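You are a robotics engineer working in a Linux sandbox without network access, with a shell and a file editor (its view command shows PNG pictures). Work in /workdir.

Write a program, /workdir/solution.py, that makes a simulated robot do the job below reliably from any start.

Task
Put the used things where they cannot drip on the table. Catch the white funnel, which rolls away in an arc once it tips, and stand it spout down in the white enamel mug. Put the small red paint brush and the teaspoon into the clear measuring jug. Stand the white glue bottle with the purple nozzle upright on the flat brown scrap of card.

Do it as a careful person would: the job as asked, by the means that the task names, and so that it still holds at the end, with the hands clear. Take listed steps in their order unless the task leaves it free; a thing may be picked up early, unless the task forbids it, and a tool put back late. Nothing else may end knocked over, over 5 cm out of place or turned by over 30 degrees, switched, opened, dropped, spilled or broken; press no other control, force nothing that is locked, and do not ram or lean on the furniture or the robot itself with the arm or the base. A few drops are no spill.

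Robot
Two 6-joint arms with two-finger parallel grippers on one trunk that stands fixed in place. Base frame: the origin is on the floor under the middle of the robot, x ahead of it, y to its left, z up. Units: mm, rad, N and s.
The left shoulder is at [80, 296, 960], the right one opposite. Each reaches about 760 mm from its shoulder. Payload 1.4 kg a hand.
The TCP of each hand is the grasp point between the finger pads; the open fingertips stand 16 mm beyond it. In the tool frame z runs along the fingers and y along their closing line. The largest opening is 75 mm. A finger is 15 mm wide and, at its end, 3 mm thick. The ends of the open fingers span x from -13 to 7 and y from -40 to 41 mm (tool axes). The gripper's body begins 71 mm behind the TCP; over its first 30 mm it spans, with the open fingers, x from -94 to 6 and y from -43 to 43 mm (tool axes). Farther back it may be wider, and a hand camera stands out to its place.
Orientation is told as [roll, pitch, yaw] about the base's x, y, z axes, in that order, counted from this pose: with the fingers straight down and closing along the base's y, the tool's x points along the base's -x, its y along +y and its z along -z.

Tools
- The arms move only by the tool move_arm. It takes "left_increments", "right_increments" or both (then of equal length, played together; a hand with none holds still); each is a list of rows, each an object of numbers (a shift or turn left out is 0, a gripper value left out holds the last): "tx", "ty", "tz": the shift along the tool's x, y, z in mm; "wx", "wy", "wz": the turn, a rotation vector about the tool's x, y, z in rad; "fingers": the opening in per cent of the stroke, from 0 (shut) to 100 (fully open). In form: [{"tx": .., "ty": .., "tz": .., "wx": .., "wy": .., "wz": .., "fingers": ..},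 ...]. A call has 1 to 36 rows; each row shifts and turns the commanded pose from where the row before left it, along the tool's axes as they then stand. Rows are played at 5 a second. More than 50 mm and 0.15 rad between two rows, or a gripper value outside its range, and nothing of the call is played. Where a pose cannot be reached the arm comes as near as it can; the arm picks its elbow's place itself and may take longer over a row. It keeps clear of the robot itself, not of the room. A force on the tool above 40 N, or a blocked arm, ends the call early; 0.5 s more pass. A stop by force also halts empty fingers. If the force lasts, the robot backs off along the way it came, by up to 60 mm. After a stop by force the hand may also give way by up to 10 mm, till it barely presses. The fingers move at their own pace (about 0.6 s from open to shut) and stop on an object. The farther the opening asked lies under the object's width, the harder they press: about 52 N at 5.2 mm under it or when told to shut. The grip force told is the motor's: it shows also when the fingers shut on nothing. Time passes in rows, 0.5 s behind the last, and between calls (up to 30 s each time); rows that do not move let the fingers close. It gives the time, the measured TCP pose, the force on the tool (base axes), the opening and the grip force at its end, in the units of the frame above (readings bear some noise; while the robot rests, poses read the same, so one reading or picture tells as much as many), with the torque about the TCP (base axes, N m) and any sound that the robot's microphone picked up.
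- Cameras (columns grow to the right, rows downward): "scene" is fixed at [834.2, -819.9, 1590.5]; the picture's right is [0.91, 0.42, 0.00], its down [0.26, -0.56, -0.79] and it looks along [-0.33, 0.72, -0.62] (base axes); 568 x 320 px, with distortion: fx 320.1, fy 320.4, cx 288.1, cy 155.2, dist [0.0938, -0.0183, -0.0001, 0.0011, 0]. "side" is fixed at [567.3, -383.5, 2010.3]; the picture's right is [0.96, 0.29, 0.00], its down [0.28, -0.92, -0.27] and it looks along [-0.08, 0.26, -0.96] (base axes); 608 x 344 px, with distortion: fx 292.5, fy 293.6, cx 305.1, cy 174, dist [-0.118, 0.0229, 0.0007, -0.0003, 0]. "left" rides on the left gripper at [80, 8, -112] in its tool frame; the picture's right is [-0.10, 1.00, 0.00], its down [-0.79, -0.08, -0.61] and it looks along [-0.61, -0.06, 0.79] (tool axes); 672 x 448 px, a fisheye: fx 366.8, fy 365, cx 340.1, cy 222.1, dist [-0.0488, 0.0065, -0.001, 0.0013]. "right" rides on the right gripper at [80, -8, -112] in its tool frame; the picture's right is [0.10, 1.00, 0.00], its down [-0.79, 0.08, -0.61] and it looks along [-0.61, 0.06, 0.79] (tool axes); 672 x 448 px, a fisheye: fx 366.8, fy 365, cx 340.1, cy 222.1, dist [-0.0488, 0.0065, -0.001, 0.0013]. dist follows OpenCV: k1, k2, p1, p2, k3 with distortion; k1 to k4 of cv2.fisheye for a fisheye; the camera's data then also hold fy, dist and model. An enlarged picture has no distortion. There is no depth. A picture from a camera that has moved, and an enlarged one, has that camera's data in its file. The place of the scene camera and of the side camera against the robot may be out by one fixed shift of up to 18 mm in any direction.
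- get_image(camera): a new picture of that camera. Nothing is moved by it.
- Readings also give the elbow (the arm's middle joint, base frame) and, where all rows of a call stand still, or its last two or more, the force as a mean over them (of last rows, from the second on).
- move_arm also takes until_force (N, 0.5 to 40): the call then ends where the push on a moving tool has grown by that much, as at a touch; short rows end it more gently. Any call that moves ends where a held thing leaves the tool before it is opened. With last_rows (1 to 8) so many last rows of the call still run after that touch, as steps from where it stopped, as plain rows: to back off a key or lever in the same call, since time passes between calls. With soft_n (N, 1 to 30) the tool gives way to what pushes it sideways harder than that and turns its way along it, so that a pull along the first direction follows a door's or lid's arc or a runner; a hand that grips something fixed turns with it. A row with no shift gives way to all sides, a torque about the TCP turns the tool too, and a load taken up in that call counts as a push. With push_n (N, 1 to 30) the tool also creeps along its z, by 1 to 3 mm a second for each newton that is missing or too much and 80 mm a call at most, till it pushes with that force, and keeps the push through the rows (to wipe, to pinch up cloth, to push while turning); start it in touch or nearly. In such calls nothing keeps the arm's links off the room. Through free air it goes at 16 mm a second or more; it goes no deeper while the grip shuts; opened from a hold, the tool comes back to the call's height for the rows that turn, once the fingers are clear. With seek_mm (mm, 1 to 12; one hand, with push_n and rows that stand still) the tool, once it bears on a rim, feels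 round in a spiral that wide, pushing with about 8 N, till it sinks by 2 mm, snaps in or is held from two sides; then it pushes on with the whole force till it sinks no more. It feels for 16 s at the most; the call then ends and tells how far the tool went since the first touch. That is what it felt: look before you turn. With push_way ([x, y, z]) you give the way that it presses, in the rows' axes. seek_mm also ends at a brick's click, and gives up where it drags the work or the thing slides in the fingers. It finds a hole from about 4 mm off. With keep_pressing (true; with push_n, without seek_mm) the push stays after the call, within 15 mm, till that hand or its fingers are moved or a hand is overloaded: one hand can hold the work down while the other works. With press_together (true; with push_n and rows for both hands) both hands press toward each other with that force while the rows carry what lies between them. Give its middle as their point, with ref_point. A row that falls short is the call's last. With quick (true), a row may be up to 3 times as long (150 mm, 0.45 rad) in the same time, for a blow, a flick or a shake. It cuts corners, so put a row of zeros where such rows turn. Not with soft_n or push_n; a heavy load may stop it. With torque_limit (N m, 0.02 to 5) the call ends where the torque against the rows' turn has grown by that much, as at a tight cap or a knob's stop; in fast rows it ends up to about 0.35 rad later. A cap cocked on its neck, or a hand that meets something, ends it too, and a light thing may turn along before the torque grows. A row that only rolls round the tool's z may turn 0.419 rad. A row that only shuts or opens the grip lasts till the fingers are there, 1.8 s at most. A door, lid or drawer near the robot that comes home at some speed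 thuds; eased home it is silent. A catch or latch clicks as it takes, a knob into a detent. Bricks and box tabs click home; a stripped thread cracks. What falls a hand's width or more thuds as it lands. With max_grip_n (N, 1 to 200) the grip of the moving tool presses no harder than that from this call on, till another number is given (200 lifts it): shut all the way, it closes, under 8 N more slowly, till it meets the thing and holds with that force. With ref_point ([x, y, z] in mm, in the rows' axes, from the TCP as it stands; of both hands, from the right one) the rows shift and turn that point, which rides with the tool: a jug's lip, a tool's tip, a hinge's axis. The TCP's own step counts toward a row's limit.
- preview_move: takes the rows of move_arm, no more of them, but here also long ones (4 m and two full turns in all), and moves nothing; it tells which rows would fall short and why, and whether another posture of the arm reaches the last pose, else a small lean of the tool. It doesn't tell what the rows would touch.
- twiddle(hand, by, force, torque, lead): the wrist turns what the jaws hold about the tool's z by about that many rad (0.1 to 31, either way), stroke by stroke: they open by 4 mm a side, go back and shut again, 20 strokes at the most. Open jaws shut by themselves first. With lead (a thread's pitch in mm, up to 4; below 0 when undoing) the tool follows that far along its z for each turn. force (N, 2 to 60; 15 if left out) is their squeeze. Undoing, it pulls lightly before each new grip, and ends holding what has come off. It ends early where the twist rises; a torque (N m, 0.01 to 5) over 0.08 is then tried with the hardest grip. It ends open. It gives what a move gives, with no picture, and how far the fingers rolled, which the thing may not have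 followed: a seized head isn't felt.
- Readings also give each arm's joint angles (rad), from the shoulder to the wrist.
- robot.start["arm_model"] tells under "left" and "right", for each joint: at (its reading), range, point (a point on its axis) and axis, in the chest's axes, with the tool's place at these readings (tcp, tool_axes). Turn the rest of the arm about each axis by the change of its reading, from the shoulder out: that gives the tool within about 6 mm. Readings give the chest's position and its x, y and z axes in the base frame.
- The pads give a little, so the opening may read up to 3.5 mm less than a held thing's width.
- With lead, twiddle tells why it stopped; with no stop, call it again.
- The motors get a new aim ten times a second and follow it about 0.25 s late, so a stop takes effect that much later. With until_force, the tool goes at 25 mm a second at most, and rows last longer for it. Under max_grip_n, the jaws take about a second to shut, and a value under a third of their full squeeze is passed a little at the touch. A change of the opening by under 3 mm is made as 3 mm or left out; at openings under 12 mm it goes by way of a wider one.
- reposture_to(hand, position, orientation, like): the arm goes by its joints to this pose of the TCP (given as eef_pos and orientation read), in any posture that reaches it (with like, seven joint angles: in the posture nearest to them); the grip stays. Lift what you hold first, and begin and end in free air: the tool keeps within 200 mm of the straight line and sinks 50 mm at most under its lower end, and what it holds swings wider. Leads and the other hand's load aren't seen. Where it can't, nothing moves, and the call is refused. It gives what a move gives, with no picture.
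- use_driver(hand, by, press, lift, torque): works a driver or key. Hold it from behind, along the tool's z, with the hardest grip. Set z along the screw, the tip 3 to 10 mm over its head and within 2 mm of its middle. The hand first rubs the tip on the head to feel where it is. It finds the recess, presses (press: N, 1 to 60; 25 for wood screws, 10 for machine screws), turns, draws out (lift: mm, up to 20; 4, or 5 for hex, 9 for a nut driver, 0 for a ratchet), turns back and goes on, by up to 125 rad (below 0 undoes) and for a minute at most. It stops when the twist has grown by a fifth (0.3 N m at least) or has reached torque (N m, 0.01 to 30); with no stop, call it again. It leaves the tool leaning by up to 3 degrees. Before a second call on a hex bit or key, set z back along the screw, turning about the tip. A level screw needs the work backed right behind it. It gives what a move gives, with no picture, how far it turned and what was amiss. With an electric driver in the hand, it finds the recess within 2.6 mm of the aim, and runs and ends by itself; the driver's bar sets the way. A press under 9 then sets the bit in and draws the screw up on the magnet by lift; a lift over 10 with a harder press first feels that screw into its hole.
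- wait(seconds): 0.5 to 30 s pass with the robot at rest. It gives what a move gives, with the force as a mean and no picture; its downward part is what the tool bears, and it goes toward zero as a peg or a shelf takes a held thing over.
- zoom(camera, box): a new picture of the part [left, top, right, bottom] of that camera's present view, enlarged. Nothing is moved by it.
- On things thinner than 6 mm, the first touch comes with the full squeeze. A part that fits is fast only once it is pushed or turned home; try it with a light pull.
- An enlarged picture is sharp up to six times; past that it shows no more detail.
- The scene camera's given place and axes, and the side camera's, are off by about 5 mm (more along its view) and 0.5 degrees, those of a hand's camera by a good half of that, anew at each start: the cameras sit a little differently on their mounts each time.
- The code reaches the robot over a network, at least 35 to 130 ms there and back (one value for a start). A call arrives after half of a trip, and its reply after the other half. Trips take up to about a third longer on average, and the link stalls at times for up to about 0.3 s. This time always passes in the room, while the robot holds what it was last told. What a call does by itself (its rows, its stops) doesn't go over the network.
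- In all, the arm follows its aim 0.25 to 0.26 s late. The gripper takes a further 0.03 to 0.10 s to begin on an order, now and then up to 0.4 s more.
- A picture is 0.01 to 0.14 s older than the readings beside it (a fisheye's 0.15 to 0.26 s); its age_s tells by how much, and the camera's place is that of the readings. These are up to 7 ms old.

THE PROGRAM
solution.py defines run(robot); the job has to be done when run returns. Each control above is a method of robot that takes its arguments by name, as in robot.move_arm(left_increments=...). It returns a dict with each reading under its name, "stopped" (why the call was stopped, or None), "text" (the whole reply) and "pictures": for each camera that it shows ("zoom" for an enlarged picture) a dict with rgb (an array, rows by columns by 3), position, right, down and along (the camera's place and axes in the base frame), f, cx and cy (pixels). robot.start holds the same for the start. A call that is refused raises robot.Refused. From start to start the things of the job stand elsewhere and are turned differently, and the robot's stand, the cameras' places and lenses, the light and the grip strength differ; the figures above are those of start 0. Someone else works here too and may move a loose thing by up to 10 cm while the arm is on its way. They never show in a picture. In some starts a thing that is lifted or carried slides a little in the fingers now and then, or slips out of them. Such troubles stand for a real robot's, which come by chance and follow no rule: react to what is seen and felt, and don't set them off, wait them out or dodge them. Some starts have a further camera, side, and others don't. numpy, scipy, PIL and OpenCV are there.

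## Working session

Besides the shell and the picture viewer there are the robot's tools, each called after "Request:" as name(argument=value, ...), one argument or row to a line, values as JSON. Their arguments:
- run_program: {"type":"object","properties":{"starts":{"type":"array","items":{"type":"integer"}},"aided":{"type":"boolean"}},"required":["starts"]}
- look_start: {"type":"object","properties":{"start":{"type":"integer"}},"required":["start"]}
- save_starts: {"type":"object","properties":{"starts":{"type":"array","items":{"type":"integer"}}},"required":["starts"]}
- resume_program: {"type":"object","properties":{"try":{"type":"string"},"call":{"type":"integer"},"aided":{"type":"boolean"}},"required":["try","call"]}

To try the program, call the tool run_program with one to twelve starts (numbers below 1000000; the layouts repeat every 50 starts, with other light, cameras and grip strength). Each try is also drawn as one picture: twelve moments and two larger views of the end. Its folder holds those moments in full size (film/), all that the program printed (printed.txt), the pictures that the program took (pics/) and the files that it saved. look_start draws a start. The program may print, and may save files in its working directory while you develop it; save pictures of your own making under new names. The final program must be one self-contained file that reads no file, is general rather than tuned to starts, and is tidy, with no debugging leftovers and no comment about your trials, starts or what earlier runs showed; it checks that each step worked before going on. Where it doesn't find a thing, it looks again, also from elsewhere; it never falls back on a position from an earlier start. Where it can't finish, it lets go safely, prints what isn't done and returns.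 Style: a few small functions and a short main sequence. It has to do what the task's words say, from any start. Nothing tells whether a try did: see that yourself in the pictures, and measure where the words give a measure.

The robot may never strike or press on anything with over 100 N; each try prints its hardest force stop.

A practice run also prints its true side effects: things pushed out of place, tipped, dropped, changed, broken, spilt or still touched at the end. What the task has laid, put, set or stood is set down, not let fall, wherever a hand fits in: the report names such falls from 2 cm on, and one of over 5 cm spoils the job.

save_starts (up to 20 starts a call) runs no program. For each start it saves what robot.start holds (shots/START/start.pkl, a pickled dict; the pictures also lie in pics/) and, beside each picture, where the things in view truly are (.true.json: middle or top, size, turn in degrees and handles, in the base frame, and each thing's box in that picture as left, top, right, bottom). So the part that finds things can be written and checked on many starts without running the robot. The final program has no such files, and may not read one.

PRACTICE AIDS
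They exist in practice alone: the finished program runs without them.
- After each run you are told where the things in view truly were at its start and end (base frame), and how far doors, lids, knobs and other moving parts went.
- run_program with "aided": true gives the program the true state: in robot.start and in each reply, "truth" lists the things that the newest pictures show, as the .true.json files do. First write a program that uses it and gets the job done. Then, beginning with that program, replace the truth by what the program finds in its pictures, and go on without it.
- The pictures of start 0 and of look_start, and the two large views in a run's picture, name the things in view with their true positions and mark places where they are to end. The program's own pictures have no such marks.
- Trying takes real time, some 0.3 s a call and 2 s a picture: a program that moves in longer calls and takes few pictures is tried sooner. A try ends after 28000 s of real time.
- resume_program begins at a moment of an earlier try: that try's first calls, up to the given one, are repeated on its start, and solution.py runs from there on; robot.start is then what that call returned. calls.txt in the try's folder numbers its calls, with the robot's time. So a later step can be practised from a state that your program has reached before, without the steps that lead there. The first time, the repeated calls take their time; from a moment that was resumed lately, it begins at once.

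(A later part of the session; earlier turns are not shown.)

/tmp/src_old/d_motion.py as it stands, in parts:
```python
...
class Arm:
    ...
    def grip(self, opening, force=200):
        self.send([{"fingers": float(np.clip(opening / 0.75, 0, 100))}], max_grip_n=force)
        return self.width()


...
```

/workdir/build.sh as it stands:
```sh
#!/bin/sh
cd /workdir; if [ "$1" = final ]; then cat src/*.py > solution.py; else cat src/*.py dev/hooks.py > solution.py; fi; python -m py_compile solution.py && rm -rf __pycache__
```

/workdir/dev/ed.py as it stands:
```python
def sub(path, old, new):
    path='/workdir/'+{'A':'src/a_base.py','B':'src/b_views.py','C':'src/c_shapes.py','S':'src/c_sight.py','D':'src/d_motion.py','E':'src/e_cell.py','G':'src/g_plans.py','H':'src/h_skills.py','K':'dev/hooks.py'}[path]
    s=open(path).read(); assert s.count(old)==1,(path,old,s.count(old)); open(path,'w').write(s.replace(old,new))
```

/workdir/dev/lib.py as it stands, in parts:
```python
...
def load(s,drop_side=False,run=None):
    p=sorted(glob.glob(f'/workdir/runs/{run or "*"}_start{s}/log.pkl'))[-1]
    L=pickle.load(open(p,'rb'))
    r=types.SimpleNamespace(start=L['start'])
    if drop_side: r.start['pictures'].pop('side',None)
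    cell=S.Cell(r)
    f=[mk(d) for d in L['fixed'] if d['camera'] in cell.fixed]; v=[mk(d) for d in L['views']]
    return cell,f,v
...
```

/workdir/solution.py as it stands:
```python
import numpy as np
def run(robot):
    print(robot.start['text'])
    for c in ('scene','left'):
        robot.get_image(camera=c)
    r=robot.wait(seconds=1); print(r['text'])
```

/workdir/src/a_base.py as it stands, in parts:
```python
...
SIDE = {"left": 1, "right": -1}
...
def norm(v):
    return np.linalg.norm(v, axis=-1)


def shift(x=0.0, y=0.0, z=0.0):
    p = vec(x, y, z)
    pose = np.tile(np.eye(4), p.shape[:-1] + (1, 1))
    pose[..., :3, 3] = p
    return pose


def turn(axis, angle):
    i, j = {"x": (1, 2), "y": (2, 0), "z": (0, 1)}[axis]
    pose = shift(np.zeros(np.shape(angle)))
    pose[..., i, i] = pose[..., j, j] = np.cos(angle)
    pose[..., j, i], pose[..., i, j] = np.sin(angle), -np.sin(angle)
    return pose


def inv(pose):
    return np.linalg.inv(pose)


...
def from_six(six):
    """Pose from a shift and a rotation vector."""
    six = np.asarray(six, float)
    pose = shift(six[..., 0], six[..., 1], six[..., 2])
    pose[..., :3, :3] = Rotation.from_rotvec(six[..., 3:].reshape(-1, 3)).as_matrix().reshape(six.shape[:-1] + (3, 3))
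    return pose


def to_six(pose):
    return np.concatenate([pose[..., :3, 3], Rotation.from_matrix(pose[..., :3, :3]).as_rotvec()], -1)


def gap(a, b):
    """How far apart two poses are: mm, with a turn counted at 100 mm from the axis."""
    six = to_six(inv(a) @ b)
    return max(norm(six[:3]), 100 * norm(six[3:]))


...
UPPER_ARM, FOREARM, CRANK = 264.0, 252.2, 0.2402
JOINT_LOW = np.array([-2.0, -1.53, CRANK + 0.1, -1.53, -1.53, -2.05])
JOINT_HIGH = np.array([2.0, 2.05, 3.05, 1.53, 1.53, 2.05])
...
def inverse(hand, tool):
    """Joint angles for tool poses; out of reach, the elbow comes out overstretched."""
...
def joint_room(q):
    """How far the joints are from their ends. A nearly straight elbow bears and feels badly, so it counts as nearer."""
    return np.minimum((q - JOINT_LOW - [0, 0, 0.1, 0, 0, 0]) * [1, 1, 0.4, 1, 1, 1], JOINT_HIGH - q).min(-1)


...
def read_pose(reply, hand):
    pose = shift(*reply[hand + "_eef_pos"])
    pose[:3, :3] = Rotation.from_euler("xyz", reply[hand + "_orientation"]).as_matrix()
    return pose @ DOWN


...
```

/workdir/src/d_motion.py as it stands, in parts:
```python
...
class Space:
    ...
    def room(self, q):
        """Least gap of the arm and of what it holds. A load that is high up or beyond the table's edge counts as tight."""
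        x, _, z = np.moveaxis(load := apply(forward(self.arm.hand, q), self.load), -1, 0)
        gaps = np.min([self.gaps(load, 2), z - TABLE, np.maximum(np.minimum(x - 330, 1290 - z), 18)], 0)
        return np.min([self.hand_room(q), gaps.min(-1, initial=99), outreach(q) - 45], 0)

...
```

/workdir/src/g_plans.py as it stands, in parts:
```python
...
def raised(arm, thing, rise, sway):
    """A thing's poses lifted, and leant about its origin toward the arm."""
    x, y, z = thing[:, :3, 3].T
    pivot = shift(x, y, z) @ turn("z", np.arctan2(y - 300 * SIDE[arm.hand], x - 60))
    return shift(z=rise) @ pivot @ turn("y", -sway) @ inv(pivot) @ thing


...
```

Request:
resume_program(
  try="034_start6117",
  call=585,
  aided=true,
)

```text
start 6117: the program ran to its end; ended at 666 s after 3 calls; force stops 1, the hardest at 40 N; side effects: glue is still touched; picture: runs/035_start6117/film.png
truly, at the start (base frame, mm): funnel middle [555.0, -49.0, 942.0], turned 91.0 degrees; enamel mug middle [600.0, 209.0, 920.0], turned 1.0 degrees; paint brush middle [445.0, -242.0, 887.0], turned 147.0 degrees; measuring jug middle [709.0, -276.0, 952.0], turned -93.0 degrees; teaspoon middle [414.0, -58.0, 887.0], turned 76.0 degrees; glue bottle middle [430.0, 332.0, 967.0], turned -62.0 degrees; scrap card middle [729.0, 90.0, 881.0], turned -90.0 degrees; sanding block middle [480.0, -650.0, 895.0], turned -90.0 degrees
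truly, at the end (base frame, mm): funnel middle [578.0, 205.0, 946.0], turned -138.0 degrees; enamel mug middle [600.0, 209.0, 920.0], turned 1.0 degrees; paint brush middle [739.0, -263.0, 968.0], turned 180.0 degrees; measuring jug middle [709.0, -276.0, 952.0], turned -93.0 degrees; teaspoon middle [719.0, -248.0, 943.0], turned -163.0 degrees; glue bottle middle [720.0, 106.0, 1036.0], turned -12.0 degrees; scrap card middle [729.0, 90.0, 881.0], turned -90.0 degrees; cooler latch middle [804.0, 212.0, 944.0], turned to -0.0 degrees (shut 0.0, open 90.0); hanging loop middle [834.0, 37.0, 883.0]; crumb of old foam middle [775.0, -110.0, 883.0], turned 30.0 degrees; steel-belted cooler middle [981.0, 265.0, 1052.0], turned -74.0 degrees; bench brush middle [858.0, -115.0, 903.0], turned -86.0 degrees; cooler lid middle [983.0, 265.0, 895.0], turned to -0.0 degrees (shut 0.0, open 100.0); drain end carrying handle middle [1066.0, -23.0, 942.0], turned to -0.0 degrees (shut 0.0, open 168.0); marker pen middle [1063.0, -131.0, 889.0], turned -138.0 degrees
truly, parts that move: cooler latch turns from 0 (shut) to 90 (open) degrees: -0 at the start, -0 to -0 on the way, -0 at the end; tool case clasp turns from 0 (shut) to 75 (open) degrees: 0 at the start, 0 to 0 on the way, 0 at the end; plain end carrying handle turns from 0 (shut) to 168 (open) degrees: -0 at the start, -0 to -0 on the way, -0 at the end; tool case lid turns from 0 (shut) to 105 (open) degrees: -0 at the start, -0 to -0 on the way, -0 at the end; drain end carrying handle turns from 0 (shut) to 168 (open) degrees: -0 at the start, -0 to -0 on the way, -0 at the end; cooler lid turns from 0 (shut) to 100 (open) degrees: -0 at the start, -0 to -0 on the way, -0 at the end
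t: 664.7
left_eef_pos: [729.0, 98.0, 1080.0]
left_orientation: [0.025, -1.358, -0.199]
left_force: [10.6, -4.2, 0.6]
left_mean force: [11.52, -4.36, 1.62]
left_ft_torque: [0.04, 0.01, 0.0]
left_grip_width: 38.8
left_grasp_force: 58.7
left_joint angles: [0.326, 0.906, 0.0, 0.698, 0.182, 1.721, 0.028]
left_elbow: [276.0, 227.0, 1123.0]
right_eef_pos: [230.5, -345.3, 1123.2]
right_orientation: [0.002, -0.803, -0.272]
right_force: [0.1, 0.2, -0.4]
right_mean force: [0.2, 0.41, 0.03]
right_ft_torque: [0.03, -0.01, -0.01]
right_grip_width: 32.0
right_grasp_force: 0.1
right_joint angles: [-0.251, -0.731, 0.0, 1.826, 1.244, 1.583, 0.014]
right_elbow: [-91.2, -260.9, 1156.8]
left joints allow a turn about the tool's z of: [2.094, -1.92]
chest position: [0.1, -0.0, 959.9]
chest axes: [[1.0, 0.0, -0.0001], [0.0, 1.0, 0.0], [0.0001, 0.0, 1.0]]
stops so far: 1, the hardest at 40 N
t: 666.4
left_eef_pos: [729.0, 98.0, 1079.9]
left_orientation: [0.026, -1.358, -0.199]
left_force: [10.5, -3.3, 0.5]
left_mean force: [10.76, -3.76, 1.07]
left_ft_torque: [-0.01, 0.0, -0.01]
left_grip_width: 38.8
left_grasp_force: 59.2
left_joint angles: [0.326, 0.906, 0.0, 0.7, 0.182, 1.721, 0.028]
left_elbow: [276.0, 227.0, 1123.0]
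right_eef_pos: [230.5, -345.3, 1123.2]
right_orientation: [0.002, -0.803, -0.272]
right_force: [0.6, 0.3, -0.1]
right_mean force: [0.1, 0.23, -0.29]
right_ft_torque: [0.0, -0.03, -0.02]
right_grip_width: 32.0
right_grasp_force: 0.1
right_joint angles: [-0.251, -0.731, 0.0, 1.826, 1.244, 1.583, 0.014]
right_elbow: [-91.2, -260.9, 1156.8]
chest position: [0.1, -0.0, 959.9]
chest axes: [[1.0, 0.0, -0.0001], [0.0, 1.0, 0.0], [0.0001, 0.0, 1.0]]
stops so far: 1, the hardest at 40 N
```

```bash
cd /workdir; cat src/a_base.py > solution.py; cat >> solution.py <<'E'

def run(robot):
    H='left'; cmd=[read_pose(robot.start,H)]; last=[robot.start]
    def go(goal,step,tag):
        n=max(int(np.ceil(gap(cmd[0],goal)/step)),2); n=min(n,36)
        s=np.linspace(0,1,n+1)
        poses=cmd[0]@from_six(np.outer(s,to_six(inv(cmd[0])@goal)))
        rows=[dict(zip(("tx","ty","tz","wx","wy","wz"),x.tolist())) for x in to_six(inv(poses[:-1])@poses[1:])]
        r=robot.move_arm(left_increments=rows); last[0]=r
        p=read_pose(r,H); q=inverse(H,p); qc=inverse(H,goal)
        print(tag,'bend cmd %.2f read %.2f'%(qc[2]-CRANK,q[2]-CRANK),'lead',np.round((goal-p)[:3,3],1),'F',r['left_force'],'|F| %.0f'%norm(np.array(r['left_force'])),(r['stopped'] or '')[:70],[k for k in r if 'reach' in k])
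        cmd[0]=p if r['stopped'] else goal
    base=cmd[0].copy(); u=np.array([669,-202,0])/699
    for back in (60,45,30,20,10):
        for step in (12,4):
            go(shift(*(-u*back))@base,8,'back %d'%back)
            go(shift(*(-u*back+[0,0,-35]))@base,step,'   down %d'%step)
            go(shift(*(-u*back+[0,0,10]))@base,step,'   up   %d'%step)
            go(shift(*(-u*(back+30)))@base,step,'   in   %d'%step)
            go(shift(*(-u*(back)))@base,step,'   out  %d'%step)
E
```

```text
(no output)
```

Request:
resume_program(
  try="034_start6117",
  call=585,
)

```text
start 6117: the program ran to its end; ended at 748 s after 50 calls; force stops 0; side effects: glue is still touched; picture: runs/036_start6117/film.png
truly, at the start (base frame, mm): funnel middle [555.0, -49.0, 942.0], turned 91.0 degrees; enamel mug middle [600.0, 209.0, 920.0], turned 1.0 degrees; paint brush middle [445.0, -242.0, 887.0], turned 147.0 degrees; measuring jug middle [709.0, -276.0, 952.0], turned -93.0 degrees; teaspoon middle [414.0, -58.0, 887.0], turned 76.0 degrees; glue bottle middle [430.0, 332.0, 967.0], turned -62.0 degrees; scrap card middle [729.0, 90.0, 881.0], turned -90.0 degrees; sanding block middle [480.0, -650.0, 895.0], turned -90.0 degrees
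truly, at the end (base frame, mm): funnel middle [581.0, 210.0, 946.0], turned -153.0 degrees; enamel mug middle [600.0, 209.0, 920.0], turned 1.0 degrees; paint brush middle [739.0, -263.0, 968.0], turned 180.0 degrees; measuring jug middle [709.0, -276.0, 952.0], turned -93.0 degrees; teaspoon middle [719.0, -248.0, 943.0], turned -163.0 degrees; glue bottle middle [709.0, 111.0, 1055.0], turned -12.0 degrees; scrap card middle [729.0, 90.0, 881.0], turned -90.0 degrees; cooler latch middle [804.0, 212.0, 944.0], turned to -0.0 degrees (shut 0.0, open 90.0); hanging loop middle [834.0, 37.0, 883.0]; crumb of old foam middle [775.0, -110.0, 883.0], turned 30.0 degrees; steel-belted cooler middle [981.0, 265.0, 1052.0], turned -74.0 degrees; bench brush middle [858.0, -115.0, 903.0], turned -86.0 degrees; cooler lid middle [983.0, 265.0, 895.0], turned to -0.0 degrees (shut 0.0, open 100.0); drain end carrying handle middle [1066.0, -23.0, 942.0], turned to -0.0 degrees (shut 0.0, open 168.0)
truly, parts that move: cooler latch turns from 0 (shut) to 90 (open) degrees: -0 at the start, -0 to -0 on the way, -0 at the end; cooler lid turns from 0 (shut) to 100 (open) degrees: -0 at the start, -0 to -0 on the way, -0 at the end; drain end carrying handle turns from 0 (shut) to 168 (open) degrees: -0 at the start, -0 to -0 on the way, -0 at the end
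| 1  []
   up   12 bend cmd 0.75 read 0.80 lead [  5.9  -2.2 -11.1] F [-10.2, 3.1, -7.1] |F| 13  []
   in   12 bend cmd 1.03 read 1.05 lead [ 1.2 -1.5  5.9] F [12.1, -5.3, -0.7] |F| 13  []
   out  12 bend cmd 0.80 read 0.85 lead [  5.3  -2.8 -10.8] F [-14.0, 3.8, -6.8] |F| 16  []
back 30 bend cmd 0.80 read 0.84 lead [  4.8  -2.6 -10.9] F [-7.0, 2.3, -4.7] |F| 9  []
   down 4 bend cmd 0.94 read 0.94 lead [  2.6  -1.2 -14.5] F [3.2, -0.5, 0.1] |F| 3  []
   up   4 bend cmd 0.75 read 0.80 lead [ 5.7 -2.3 -7.8] F [-7.5, 2.0, -5.8] |F| 10  []
   in   4 bend cmd 1.03 read 1.06 lead [ 2.6 -1.6  5.4] F [11.3, -3.2, 0.0] |F| 12  []
   out  4 bend cmd 0.80 read 0.85 lead [  6.2  -2.3 -13.3] F [-7.8, 2.6, -5.1] |F| 10  []
back 20 bend cmd 0.71 read 0.75 lead [  6.   -2.8 -13.3] F [-14.8, 4.8, -7.5] |F| 17  []
   down 12 bend cmd 0.85 read 0.85 lead [  2.6  -1.8 -15.1] F [0.2, -0.2, -0.3] |F| 0  []
   up   12 bend cmd 0.65 read 0.71 lead [  6.6  -3.  -13.6] F [-11.4, 3.5, -6.1] |F| 13  []
   in   12 bend cmd 0.96 read 0.98 lead [ 2.5 -1.2  2.7] F [11.2, -3.9, 1.0] |F| 12  []
   out  12 bend cmd 0.71 read 0.75 lead [  5.   -1.8 -11.6] F [-11.3, 4.3, -5.7] |F| 13  []
back 20 bend cmd 0.71 read 0.75 lead [  5.1  -1.8 -11.9] F [-7.7, 2.2, -5.8] |F| 10  []
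   down 4 bend cmd 0.85 read 0.86 lead [  2.6  -1.3 -10.7] F [8.9, -2.4, 0.0] |F| 9  []
   up   4 bend cmd 0.65 read 0.70 lead [  6.2  -2.4 -13.4] F [-9.4, 3.5, -5.5] |F| 11  []
   in   4 bend cmd 0.96 read 0.99 lead [ 3.1 -1.4  5.7] F [7.5, -2.5, -0.8] |F| 8  []
   out  4 bend cmd 0.71 read 0.76 lead [  6.4  -2.8 -13.9] F [-12.8, 4.3, -6.4] |F| 15  []
back 10 bend cmd 0.60 read 0.64 lead [  5.8  -3.3 -15.9] F [-15.8, 5.2, -7.3] |F| 18  []
   down 12 bend cmd 0.76 read 0.76 lead [ 2.5 -1.2 -8.2] F [4.9, -1.5, -0.5] |F| 5  []
   up   12 bend cmd 0.54 read 0.59 lead [  6.7  -2.6 -21.1] F [-15.7, 5.8, -8.1] |F| 19  []
   in   12 bend cmd 0.88 read 0.88 lead [ 0.8 -1.5 -7.6] F [13.6, -4.6, 2.0] |F| 14  []
   out  12 bend cmd 0.60 read 0.65 lead [ 5.6 -2.3 -9.5] F [-13.6, 4.8, -8.0] |F| 16  []
back 10 bend cmd 0.60 read 0.65 lead [ 5.6 -2.3 -9.9] F [-10.7, 3.9, -7.3] |F| 14  []
   down 4 bend cmd 0.76 read 0.77 lead [ 2.2 -1.8 -4.1] F [6.5, -2.1, -0.8] |F| 7  []
   up   4 bend cmd 0.54 read 0.60 lead [  7.1  -2.5 -15.2] F [-14.2, 4.4, -8.9] |F| 17  []
   in   4 bend cmd 0.88 read 0.91 lead [ 2.5 -1.2  3.5] F [13.4, -4.5, 0.4] |F| 14  []
   out  4 bend cmd 0.60 read 0.63 lead [  5.8  -2.3 -16.2] F [-15.8, 4.0, -6.8] |F| 18  []
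```

```bash
cd /workdir; head -24 runs/036_start6117/printed.txt; sed -i 's/for back in (60,45,30,20,10):/for back in (5,0,-4,-8):/' solution.py
```

```text
back 60 bend cmd 1.03 read 1.05 lead [ 1.  -0.1  6.3] F [11.8, -4.0, -0.7] |F| 12  []
   down 12 bend cmd 1.15 read 1.15 lead [ 0.4  0.5 -6.6] F [-0.9, 0.0, -0.5] |F| 1  []
   up   12 bend cmd 0.99 read 1.04 lead [ 0.9 -0.9 11.7] F [0.0, -0.8, -5.7] |F| 6  []
   in   12 bend cmd 1.22 read 1.25 lead [ 0.5 -1.4  9.5] F [11.8, -3.2, 0.2] |F| 12  []
   out  12 bend cmd 1.03 read 1.08 lead [ 5.1 -0.6 -9.6] F [-12.5, 4.1, -7.1] |F| 15  []
back 60 bend cmd 1.03 read 1.07 lead [ 4.8 -1.4 -8.4] F [-6.2, 1.8, -4.5] |F| 8  []
   down 4 bend cmd 1.15 read 1.15 lead [  1.4  -1.1 -12.5] F [0.2, 0.1, -0.7] |F| 1  []
   up   4 bend cmd 0.99 read 1.04 lead [ 2.3 -1.5  4.9] F [-3.0, 0.9, -5.5] |F| 6  []
   in   4 bend cmd 1.22 read 1.24 lead [ 0.4 -0.7  7.8] F [11.0, -3.9, -1.7] |F| 12  []
   out  4 bend cmd 1.03 read 1.07 lead [ 4.5 -1.5 -7.8] F [-6.5, 2.2, -4.5] |F| 8  []
back 45 bend cmd 0.92 read 0.96 lead [  4.3  -1.2 -10.1] F [-8.4, 3.0, -5.5] |F| 10  []
   down 12 bend cmd 1.05 read 1.05 lead [  2.7   0.  -15. ] F [7.2, -2.7, -0.1] |F| 8  []
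   up   12 bend cmd 0.88 read 0.93 lead [ 3.5 -2.4  1.1] F [-6.5, 2.3, -6.2] |F| 9  []
   in   12 bend cmd 1.13 read 1.15 lead [ 1.2 -1.   6.2] F [10.6, -3.5, 0.4] |F| 11  []
   out  12 bend cmd 0.92 read 0.97 lead [ 5.6 -1.1 -7.9] F [-12.5, 4.6, -7.2] |F| 15  []
back 45 bend cmd 0.92 read 0.97 lead [ 5.4 -2.  -8.4] F [-7.7, 2.9, -5.1] |F| 10  []
   down 4 bend cmd 1.05 read 1.05 lead [  2.8  -1.4 -14.5] F [-0.5, -0.7, -0.2] |F| 1  []
   up   4 bend cmd 0.88 read 0.92 lead [ 3.7 -1.8 -4.5] F [-4.5, 1.6, -4.2] |F| 6  []
   in   4 bend cmd 1.13 read 1.15 lead [1.4 0.2 6.2] F [7.3, -2.5, -0.3] |F| 8  []
   out  4 bend cmd 0.92 read 0.96 lead [  4.9  -2.  -11.1] F [-7.3, 2.2, -5.1] |F| 9  []
back 30 bend cmd 0.80 read 0.84 lead [  5.1  -1.6 -12.2] F [-8.3, 3.7, -5.3] |F| 11  []
   down 12 bend cmd 0.94 read 0.93 lead [  3.4  -0.6 -15.8] F [0.9, 0.0, -0.7] |F| 1  []
   up   12 bend cmd 0.75 read 0.80 lead [  5.9  -2.2 -11.1] F [-10.2, 3.1, -7.1] |F| 13  []
   in   12 bend cmd 1.03 read 1.05 lead [ 1.2 -1.5  5.9] F [12.1, -5.3, -0.7] |F| 13  []
```

Request:
resume_program(
  try="034_start6117",
  call=585,
)

```text
start 6117: the program ran to its end; ended at 733 s after 40 calls; force stops 0; side effects: glue is still touched; picture: runs/037_start6117/film.png
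truly, at the start (base frame, mm): funnel middle [555.0, -49.0, 942.0], turned 91.0 degrees; enamel mug middle [600.0, 209.0, 920.0], turned 1.0 degrees; paint brush middle [445.0, -242.0, 887.0], turned 147.0 degrees; measuring jug middle [709.0, -276.0, 952.0], turned -93.0 degrees; teaspoon middle [414.0, -58.0, 887.0], turned 76.0 degrees; glue bottle middle [430.0, 332.0, 967.0], turned -62.0 degrees; scrap card middle [729.0, 90.0, 881.0], turned -90.0 degrees; sanding block middle [480.0, -650.0, 895.0], turned -90.0 degrees
truly, at the end (base frame, mm): funnel middle [578.0, 205.0, 946.0], turned -138.0 degrees; enamel mug middle [600.0, 209.0, 920.0], turned 1.0 degrees; paint brush middle [739.0, -263.0, 968.0], turned 180.0 degrees; measuring jug middle [709.0, -276.0, 952.0], turned -93.0 degrees; teaspoon middle [719.0, -248.0, 943.0], turned -163.0 degrees; glue bottle middle [722.0, 107.0, 1012.0], turned -12.0 degrees; scrap card middle [729.0, 90.0, 881.0], turned -90.0 degrees; cooler latch middle [804.0, 212.0, 944.0], turned to -0.0 degrees (shut 0.0, open 90.0); hanging loop middle [834.0, 37.0, 883.0]; crumb of old foam middle [775.0, -110.0, 883.0], turned 30.0 degrees; steel-belted cooler middle [981.0, 265.0, 1052.0], turned -74.0 degrees; bench brush middle [858.0, -115.0, 903.0], turned -86.0 degrees; cooler lid middle [983.0, 265.0, 895.0], turned to -0.0 degrees (shut 0.0, open 100.0); drain end carrying handle middle [1066.0, -23.0, 942.0], turned to -0.0 degrees (shut 0.0, open 168.0); marker pen middle [1063.0, -131.0, 889.0], turned -138.0 degrees
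truly, parts that move: cooler latch turns from 0 (shut) to 90 (open) degrees: -0 at the start, -0 to -0 on the way, -0 at the end; cooler lid turns from 0 (shut) to 100 (open) degrees: -0 at the start, -0 to -0 on the way, -0 at the end; drain end carrying handle turns from 0 (shut) to 168 (open) degrees: -0 at the start, -0 to -0 on the way, -0 at the end
-2.4 -14.7] F [-14.9, 4.9, -8.5] |F| 18  []
   in   12 bend cmd 0.80 read 0.80 lead [ 0.6 -1.1 -3. ] F [12.5, -4.5, 1.5] |F| 13  []
   out  12 bend cmd 0.46 read 0.50 lead [  2.8  -2.  -13.6] F [-18.0, 6.2, -8.9] |F| 21  []
back 0 bend cmd 0.46 read 0.49 lead [  3.   -1.2 -10. ] F [-11.2, 4.0, -6.8] |F| 14  []
   down 4 bend cmd 0.66 read 0.65 lead [-0.6 -0.2  4. ] F [9.8, -3.2, -1.0] |F| 10  []
   up   4 bend cmd 0.38 read 0.41 lead [  3.7  -2.3 -16.9] F [-15.7, 4.6, -8.1] |F| 18  []
   in   4 bend cmd 0.80 read 0.82 lead [ 1.2 -0.1  5.4] F [14.8, -5.4, 1.1] |F| 16  []
   out  4 bend cmd 0.46 read 0.50 lead [ 4.2 -0.6 -9.8] F [-17.0, 6.7, -8.9] |F| 20  []
back -4 bend cmd 0.40 read 0.43 lead [  3.8  -1.7 -16.1] F [-11.8, 3.7, -6.1] |F| 14  []
   down 12 bend cmd 0.61 read 0.59 lead [-0.8  0.5  0.8] F [16.9, -6.5, 1.1] |F| 18  []
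   up   12 bend cmd 0.30 read 0.37 lead [  5.3  -2.7 -19.2] F [-14.9, 4.9, -9.5] |F| 18  []
   in   12 bend cmd 0.76 read 0.77 lead [ 0.9 -1.3  7.7] F [13.6, -5.0, 1.0] |F| 15  []
   out  12 bend cmd 0.40 read 0.47 lead [  4.6  -3.1 -13.4] F [-16.7, 5.4, -9.2] |F| 20  []
back -4 bend cmd 0.40 read 0.44 lead [  3.6  -2.7 -16.8] F [-9.2, 2.6, -4.2] |F| 10  []
   down 4 bend cmd 0.61 read 0.61 lead [ 4.7 -1.8 26.4] F [-1.7, -0.2, -1.7] |F| 2 stopped in row 9 (left hand): the arm was blocked; the commanded pose  []
   up   4 bend cmd 0.30 read 0.37 lead [ 3.7 -1.5  3.9] F [-11.8, 3.7, -6.8] |F| 14  []
   in   4 bend cmd 0.76 read 0.78 lead [-0.4 -0.9 21.4] F [11.7, -3.6, 0.2] |F| 12  []
   out  4 bend cmd 0.40 read 0.46 lead [ 3.1 -1.7 11.6] F [-14.3, 4.2, -8.2] |F| 17  []
back -8 bend cmd 0.32 read 0.41 lead [ 3.1 -1.1  9.4] F [-15.7, 5.0, -7.7] |F| 18  []
   down 12 bend cmd 0.56 read 0.56 lead [-1.9  0.9 24.5] F [10.0, -3.7, -1.1] |F| 11  []
   up   12 bend cmd 0.19 read 0.31 lead [ 2.7 -1.  -0.3] F [-13.4, 4.6, -8.2] |F| 16  []
   in   12 bend cmd 0.73 read 0.75 lead [-0.1 -0.8 26.4] F [13.4, -5.0, 1.0] |F| 14  []
   out  12 bend cmd 0.32 read 0.41 lead [ 2.3 -1.2 10.9] F [-16.4, 5.5, -8.9] |F| 19  []
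back -8 bend cmd 0.32 read 0.40 lead [ 3.5 -1.3 -2.1] F [-15.6, 4.5, -6.7] |F| 18  []
   down 4 bend cmd 0.56 read 0.58 lead [ 0.2 -0.3 26.9] F [12.1, -4.8, -1.5] |F| 13  []
   up   4 bend cmd 0.19 read 0.31 lead [ 3.3 -0.6  3.4] F [-15.2, 3.9, -6.8] |F| 17  []
   in   4 bend cmd 0.73 read 0.75 lead [ 0.5 -0.4 20.5] F [11.3, -4.1, 0.4] |F| 12  []
   out  4 bend cmd 0.32 read 0.42 lead [ 3.5 -1.7 13.3] F [-14.7, 4.3, -8.1] |F| 17  []
```

```bash
cd /workdir/dev; export OMP_NUM_THREADS=1; cp -r ../src /tmp/src_034; cat t_plan.py; cat ed.py; grep -n "joint_room" ../src/*.py *.py | cut -c1-170
```

```text
from lib import *
def put(a,q,w=75):
    T=forward(a.hand,q); a.command=T; a.reply=dict(a.reply); a.reply[a.hand+'_eef_pos']=T[:3,3]; a.reply[a.hand+'_orientation']=Rotation.from_matrix((T@DOWN)[:3,:3]).as_euler('xyz'); a.reply[a.hand+'_grip_width']=w
def fake(s):
    r=types.SimpleNamespace(start=pickle.load(open(f'/workdir/shots/{s}/start.pkl','rb')))
    cell=Cell(r); cell.fixtures=np.zeros((0,3))
    for n in NAMES: cell.things[n]=true_pose(s,n)@RESTS[n][0][0]
    for a in cell.arms.values(): put(a,mirrored(a.hand,PARKED))
    return cell
def play(cell,name):
    o=[]
    for k in range(5):
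        try: j=choose(cell,name)
        except Trouble: return o+['FAIL']
        a=j.arm; H=j.hold; side=np.arctan2(-H[1,2],-H[0,2])
        o.append('%s%s>%s %.0f'%(a.hand[0],j.grip.make.__name__[3:6],j.goal.base or ('tab' if j.goal.rise else 'air'),j.merit)+(' s%.2f h%.0f'%(side,H[2,3]) if name in('spoon','brush') else '')+(' z%.0f'%j.down[2,3] if j.goal.base=='jug' else ''))
        D=frame(cell,j.goal)@j.down; T=cell.where(name)@H
        o.append('b%.2f/%.2f'%(inverse(a.hand,np.array([T,T@BACK,LIFT@T]))[:,2].min()-CRANK,inverse(a.hand,np.array([D@H,frame(cell,j.goal)@j.above@H]))[:,2].min()-CRANK))
        if not j.goal.rise:
            a.thing,a.hold,a.grip=name,H,j.grip; put(a,inverse(a.hand,D@H),16); p=plan(cell,cell.other(a),name,RIM,GOALS[name]); o.append('rim %.0f'%p.merit)
            a.thing=a.grip=None; put(a,mirrored(a.hand,PARKED))
            if p.merit==-np.inf: return o+['FAIL']
            j=p; D=frame(cell,j.goal)@j.down
        cell.things[name]=D
        if j.goal is GOALS[name]:
            if name=='brush':
                z=D[:3,2]; az=np.arctan2(z[1],z[0]); off=(j.down[:2,3]@[np.cos(az),np.sin(az)]); cell.things[name]=shift(*D[:2,3],885)@stood(0,0,0,az,np.arctan2(51-off,140),0); o.append('az%.1f o%.0f'%(az,off))
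            cell.done.add(name); return o
        cell.laid[name].append(middle(name,D))
    return o+['FAIL']
if __name__=='__main__':
  names=sys.argv[3].split(',') if len(sys.argv)>3 else list(HOME); move=len(sys.argv)>4
  for s in range(int(sys.argv[1]),int(sys.argv[2])):
    cell=fake(s); o=[]; rng=np.random.default_rng(s)
    for n in HOME:
        if n in names:
            if move:
                for _ in range(50):
                    a=rng.uniform(0,6.3); P=shift(80*np.cos(a),80*np.sin(a))@cell.things[n]
                    if min(cKDTree(apply(cell.things[m],SHAPES[m])[:,:2]).query(apply(P,SHAPES[n])[:,:2])[0].min() for m in NAMES if m!=n)>15: cell.things[n]=P; break
            o.append(n[:3]+': '+' '.join(play(cell,n)))
        elif n=='funnel': cell.things[n]=cell.things['mug']@shift(z=5)
    print(s,' | '.join(o),flush=True)
def sub(path, old, new):
    path='/workdir/'+{'A':'src/a_base.py','B':'src/b_views.py','C':'src/c_shapes.py','S':'src/c_sight.py','D':'src/d_motion.py','E':'src/e_cell.py','G':'src/g_plans.py','H':'src/h_skills.py','K':'dev/hooks.py'}[path]
    s=open(path).read(); assert s.count(old)==1,(path,old,s.count(old)); open(path,'w').write(s.replace(old,new))
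../src/a_base.py:134:def joint_room(q):
../src/d_motion.py:140:            vias = vias[(joint_room(vias - self.arm.offset) > 0.05) & (self.room(vias) > need + 5)]
../src/g_plans.py:144:    room = np.minimum(100 * joint_room(q - laden.arm.offset).min(0), 16)
```

```bash
cd /workdir/dev; export OMP_NUM_THREADS=1; cat lib.py | head -20; ./../build.sh final >/dev/null 2>&1; cd /workdir; ./build.sh final; cd dev; (timeout 560 python t_plan.py 0 25 bottle > /tmp/p0.txt &  timeout 560 python t_plan.py 25 50 bottle > /tmp/p1.txt; wait); cat /tmp/p0.txt /tmp/p1.txt
```

```text
import pickle, json, glob, time, sys, types, os
def build(extra=()):
    src=''.join(open(f).read() for f in sorted(glob.glob('/workdir/src/*.py')))
    m=types.ModuleType('sol'); m.__file__='/tmp/sol_build.py'; open('/tmp/sol_build.py','w').write(src)
    exec(compile(src,'/tmp/sol_build.py','exec'),m.__dict__); sys.modules['sol']=m
    return m
S=build()
globals().update({k:v for k,v in S.__dict__.items() if not k.startswith('__')})
STARTS=[0,2,4,9,11,12,24,25,30,33,38,44]
def mk(d):
    v=object.__new__(S.View); v.__dict__.update(d); v.cues={}
    if 'open' in d: v.clear=v.__dict__.pop('open')*np.float32(3000)
    return v
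def load(s,drop_side=False,run=None):
    p=sorted(glob.glob(f'/workdir/runs/{run or "*"}_start{s}/log.pkl'))[-1]
    L=pickle.load(open(p,'rb'))
    r=types.SimpleNamespace(start=L['start'])
    if drop_side: r.start['pictures'].pop('side',None)
    cell=S.Cell(r)
    f=[mk(d) for d in L['fixed'] if d['camera'] in cell.fixed]; v=[mk(d) for d in L['views']]
0 bot: lbod>card 30 b2.33/0.63
1 bot: lcap>card 16 b1.93/0.77
2 bot: lbod>card 31 b1.97/0.65
3 bot: lbod>card 32 b2.32/1.02
4 bot: lbod>card 31 b2.22/0.61
5 bot: lcap>card 17 b1.59/0.70
6 bot: lbod>card 31 b2.15/0.65
7 bot: lbod>card 31 b2.11/0.68
8 bot: lbod>card 20 b1.56/0.70
9 bot: lbod>card 30 b1.90/0.64
10 bot: lbod>card 31 b1.98/0.60
11 bot: lbod>card 27 b1.76/0.53
12 bot: lbod>card 32 b1.68/0.99
13 bot: lbod>card 31 b2.32/0.72
14 bot: lbod>card 30 b2.10/0.62
15 bot: rbod>card 26 b0.90/0.56
16 bot: lbod>card 31 b1.27/0.83
17 bot: lbod>card 20 b1.40/0.52
18 bot: lcap>card 17 b2.26/0.96
19 bot: lcap>card 17 b2.31/0.76
20 bot: lbod>card 32 b2.00/0.67
21 bot: lbod>card 32 b1.97/0.60
22 bot: lbod>card 29 b2.13/0.61
23 bot: lcap>card 17 b2.25/0.94
24 bot: rbod>card 26 b0.95/0.55
25 bot: lbod>card 32 b1.83/0.93
26 bot: lcap>card 17 b2.11/0.88
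27 bot: rbod>card 31 b1.39/0.66
28 bot: lcap>card 16 b2.25/0.66
29 bot: lbod>card 32 b1.59/0.63
30 bot: lbod>card 32 b2.16/0.86
31 bot: lcap>card 17 b2.33/0.63
32 bot: lcap>card 17 b2.00/1.13
33 bot: lbod>card 31 b2.25/0.88
34 bot: lcap>card 17 b2.20/1.04
35 bot: lbod>card 31 b1.38/0.65
36 bot: lbod>card 32 b2.26/0.70
37 bot: lbod>card 24 b0.96/0.68
38 bot: lbod>card 32 b2.04/0.87
39 bot: lcap>card 12 b1.16/0.63
40 bot: lbod>card 32 b2.19/0.97
41 bot: lcap>card 17 b2.35/0.90
42 bot: lbod>card 31 b2.08/0.61
43 bot: lbod>card 32 b2.10/0.66
44 bot: lbod>card 31 b2.02/0.62
45 bot: lcap>card 17 b2.31/1.06
46 bot: lbod>card 31 b2.01/0.69
47 bot: lbod>card 31 b2.14/0.78
48 bot: lbod>card 32 b2.07/0.86
49 bot: lbod>card 29 b2.31/0.62
```

```bash
cd /workdir/dev; export OMP_NUM_THREADS=1; python - <<'E'
from ed import sub
sub('A','''def joint_room(q):
    """How far the joints are from their ends. A nearly straight elbow bears and feels badly, so it counts as nearer."""
    return np.minimum((q - JOINT_LOW - [0, 0, 0.1, 0, 0, 0]) * [1, 1, 0.4, 1, 1, 1], JOINT_HIGH - q).min(-1)
''','''def joint_room(q, bend):
    """How far the joints are from their ends. A nearly straight elbow bears and feels badly, so it keeps some bend."""
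    return np.minimum(np.minimum(q - JOINT_LOW, JOINT_HIGH - q).min(-1), 0.4 * (q[..., 2] - CRANK - bend))
''')
sub('D','''            vias = vias[(joint_room(vias - self.arm.offset) > 0.05) & (self.room(vias) > need + 5)]''',
'''            vias = vias[(joint_room(vias - self.arm.offset, 0.55) > 0.05) & (self.room(vias) > need + 5)]''')
sub('G','''    """Poses with their costs, made from parameters that lie between limits."""

''','''    """Poses with their costs, made from parameters that lie between limits."""
    bend = 0.2  # of a grip: the least bend of the elbow
    sway = pull = 0  # of a goal: how far the thing may be leant and drawn toward the arm as it rises

''')
sub('G','''opening=75, width=(32, 48)),''','''opening=75, width=(32, 48), bend=0.55),''')
sub('G','''opening=70, width=(22, 34))],''','''opening=70, width=(22, 34), bend=0.55)],''')
sub('G','''base="card", rise=60, sway=0.1),''','''base="card", rise=60, sway=0.1, pull=40),''')
sub('G''','''ANY, base=None, rise=0, sway=0)''','''ANY, base=None, rise=0)''')
sub('G','''ANY, base=None, rise=50, sway=0)''','''ANY, base=None, rise=50)''')
sub('G','''def raised(arm, thing, rise, sway):
    """A thing's poses lifted, and leant about its origin toward the arm."""
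    x, y, z = thing[:, :3, 3].T
    pivot = shift(x, y, z) @ turn("z", np.arctan2(y - 300 * SIDE[arm.hand], x - 60))
    return shift(z=rise) @ pivot @ turn("y", -sway) @ inv(pivot) @ thing
''','''def raised(arm, thing, goal, share):
    """A thing's poses lifted from a goal, with a share of the lean and the pull toward the arm that it allows."""
    x, y, z = thing[:, :3, 3].T
    pivot = shift(x, y, z) @ turn("z", np.arctan2(y - 300 * SIDE[arm.hand], x - 60))
    return pivot @ shift(-share * goal.pull, 0, goal.rise) @ turn("y", -share * goal.sway) @ inv(pivot) @ thing
''')
sub('G','''joint_room(q - laden.arm.offset).min(0)''','''joint_room(q - laden.arm.offset, grip.bend).min(0)''')
sub('G','''        room, sway = np.full((2, len(x)), 16.0), np.clip(x[:, -1], 0, 1) * goal.sway
''','''        room, share = np.full((2, len(x)), 16.0), np.clip(x[:, -1], 0, 1)
''')
sub('G','''raised(arm, base @ down, goal.rise, sway)''','''raised(arm, base @ down, goal, share)''')
sub('G','''        merit = (room + 2 * np.minimum(room - 9, 0) + 3 * np.minimum(room - 5, 0)).sum(0) - cost - extra - 5 * sway
''','''        cost = cost + extra + 5 * share * goal.sway
        merit = (room + 2 * np.minimum(room - 9, 0) + 3 * np.minimum(room - 5, 0)).sum(0) - cost
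''')
E
(timeout 560 python t_plan.py 0 25 bottle > /tmp/p0.txt &  timeout 560 python t_plan.py 25 50 bottle > /tmp/p1.txt; wait); cat /tmp/p0.txt /tmp/p1.txt | paste - - 
```

```text
0 bot: lbod>card 17 b2.34/0.79	1 bot: lcap>card 16 b2.01/0.95
2 bot: lbod>card 28 b2.04/0.96	3 bot: lbod>card 32 b2.27/0.99
4 bot: lbod>card 16 b2.26/0.78	5 bot: lcap>card 17 b1.85/1.04
6 bot: lbod>card 29 b2.25/0.93	7 bot: lbod>card 26 b2.20/0.85
8 bot: lcap>card 17 b2.40/1.10	9 bot: lbod>card 23 b1.92/0.82
10 bot: lbod>card 17 b2.02/0.77	11 bot: lcap>card 14 b2.22/0.88
12 bot: lbod>card 32 b1.67/1.05	13 bot: lbod>card 24 b2.35/0.82
14 bot: lbod>card 18 b2.12/0.77	15 bot: lcap>card 17 b2.43/1.12
16 bot: lbod>card 32 b1.31/0.97	17 bot: lcap>card 16 b2.35/0.92
18 bot: lcap>card 17 b2.34/1.01	19 bot: lcap>card 17 b2.30/0.96
20 bot: lbod>card 31 b2.05/0.96	21 bot: lbod>card 26 b2.09/0.85
22 bot: lbod>card 17 b2.15/0.77	23 bot: lcap>card 17 b2.14/0.99
24 bot: lcap>card 17 b2.38/1.07	25 bot: lbod>card 31 b1.86/1.10
26 bot: lcap>card 17 b2.23/1.22	27 bot: rbod>card 20 b1.44/0.79
28 bot: lcap>card 10 b2.39/0.80	29 bot: lbod>card 30 b1.60/0.95
30 bot: lbod>card 31 b2.14/1.00	31 bot: lcap>card 14 b2.39/0.88
32 bot: lcap>card 17 b2.17/1.31	33 bot: lbod>card 31 b2.19/1.04
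34 bot: lcap>card 17 b2.23/1.01	35 bot: lbod>card 21 b1.36/0.82
36 bot: lbod>card 26 b2.32/0.85	37 bot: lbod>card 20 b0.98/0.81
38 bot: lbod>card 31 b2.07/0.97	39 bot: lcap>tab 16 b0.94/1.15 lbod>card 18 b2.19/0.77
40 bot: lbod>card 30 b2.21/0.98	41 bot: lcap>card 17 b2.39/1.02
42 bot: lbod>card 17 b2.11/0.77	43 bot: lbod>card 26 b2.16/0.84
44 bot: lbod>card 17 b2.05/0.79	45 bot: lcap>card 17 b2.22/0.99
46 bot: lbod>card 27 b2.14/0.95	47 bot: lbod>card 29 b2.23/0.95
48 bot: lbod>card 32 b2.12/1.11	49 bot: lbod>card 17 b2.34/0.77
```

```bash
cd /workdir; cat runs/034_start6116/printed.txt | cut -c1-160; python - <<'E'
import json,glob
for f in sorted(glob.glob('/workdir/runs/034_start6116/pics/*_right.json'),key=lambda f:int(f.split('/')[-1].split('_')[0]))[14:60]:
    j=json.load(open(f)); print(f.split('/')[-1],[round(x) for x in j['position']],[round(x,2) for x in j['along']])
E
ls runs/034_start6116/film
```

```text
deliver brush - the right arm stopped: stopped in row 4 (right hand): the held thing left the tool; the commanded pose is now the measured one
deliver spoon - the spoon is not to be seen
deliver spoon - the spoon is not to be seen
deliver spoon - the spoon is not to be seen
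deliver spoon - the spoon is not to be seen
deliver spoon - the spoon is not to be seen
deliver spoon - the spoon is not to be seen
deliver spoon - the spoon is not to be seen
deliver spoon - the spoon is not to be seen
deliver spoon - the spoon is not to be seen
deliver spoon - the spoon is not to be seen
deliver spoon - the spoon is not to be seen
deliver spoon - the spoon is not to be seen
deliver spoon - the spoon is not to be seen
Not done: the spoon is not in its place.
153_right.json [100, -321, 1141] [0.97, -0.21, -0.08]
168_right.json [100, -321, 1141] [0.97, -0.21, -0.08]
174_right.json [100, -320, 1141] [0.97, -0.21, -0.08]
191_right.json [100, -320, 1140] [0.97, -0.21, -0.08]
210_right.json [478, -223, 1060] [0.16, -0.61, -0.78]
217_right.json [484, -221, 1025] [0.15, -0.61, -0.78]
230_right.json [468, -221, 1056] [0.15, -0.61, -0.77]
272_right.json [417, -177, 1262] [-0.04, 0.14, -0.99]
276_right.json [493, -499, 1216] [0.28, 0.73, -0.62]
279_right.json [250, -194, 1188] [0.92, 0.05, -0.39]
282_right.json [467, -239, 1236] [0.44, -0.36, -0.82]
286_right.json [498, -415, 1252] [0.38, -0.27, -0.88]
294_right.json [472, -227, 1054] [0.15, -0.64, -0.76]
303_right.json [474, -225, 1017] [0.13, -0.64, -0.76]
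318_right.json [462, -225, 1053] [0.14, -0.64, -0.76]
327_right.json [599, -116, 1106] [0.74, 0.04, 0.67]
345_right.json [102, -320, 1137] [0.97, -0.21, -0.07]
352_right.json [102, -320, 1137] [0.97, -0.21, -0.07]
371_right.json [398, -26, 1083] [-0.2, -0.01, -0.98]
380_right.json [407, -26, 1056] [-0.2, -0.01, -0.98]
392_right.json [404, -31, 1088] [-0.17, 0.02, -0.98]
402_right.json [548, -149, 1117] [0.85, 0.28, 0.44]
420_right.json [102, -319, 1138] [0.97, -0.21, -0.07]
426_right.json [102, -319, 1138] [0.97, -0.21, -0.07]
442_right.json [102, -319, 1138] [0.97, -0.21, -0.07]
460_right.json [320, -552, 1028] [0.62, -0.55, -0.56]
470_right.json [100, -319, 1138] [0.97, -0.21, -0.09]
489_right.json [316, -553, 1041] [0.6, -0.48, -0.64]
498_right.json [101, -319, 1139] [0.97, -0.22, -0.09]
516_right.json [323, -548, 1031] [0.61, -0.54, -0.58]
526_right.json [101, -318, 1137] [0.97, -0.21, -0.09]
544_right.json [322, -557, 1028] [0.65, -0.52, -0.56]
554_right.json [101, -319, 1137] [0.97, -0.21, -0.08]
572_right.json [319, -554, 1037] [0.61, -0.49, -0.62]
582_right.json [100, -318, 1137] [0.97, -0.21, -0.09]
600_right.json [314, -553, 1036] [0.62, -0.48, -0.62]
609_right.json [100, -319, 1137] [0.97, -0.21, -0.09]
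628_right.json [321, -544, 1034] [0.59, -0.54, -0.6]
637_right.json [101, -319, 1137] [0.97, -0.22, -0.09]
655_right.json [317, -553, 1035] [0.63, -0.5, -0.6]
665_right.json [100, -318, 1136] [0.97, -0.21, -0.08]
683_right.json [326, -543, 1036] [0.58, -0.54, -0.61]
692_right.json [101, -319, 1136] [0.97, -0.21, -0.09]
711_right.json [319, -553, 1037] [0.61, -0.5, -0.61]
720_right.json [102, -319, 1136] [0.97, -0.22, -0.09]
738_right.json [332, -548, 1032] [0.59, -0.55, -0.59]
00_0s.png
01_25s.png
02_64s.png
03_117s.png
04_174s.png
05_223s.png
06_312s.png
07_387s.png
08_529s.png
09_658s.png
10_857s.png
11_906s.png
```

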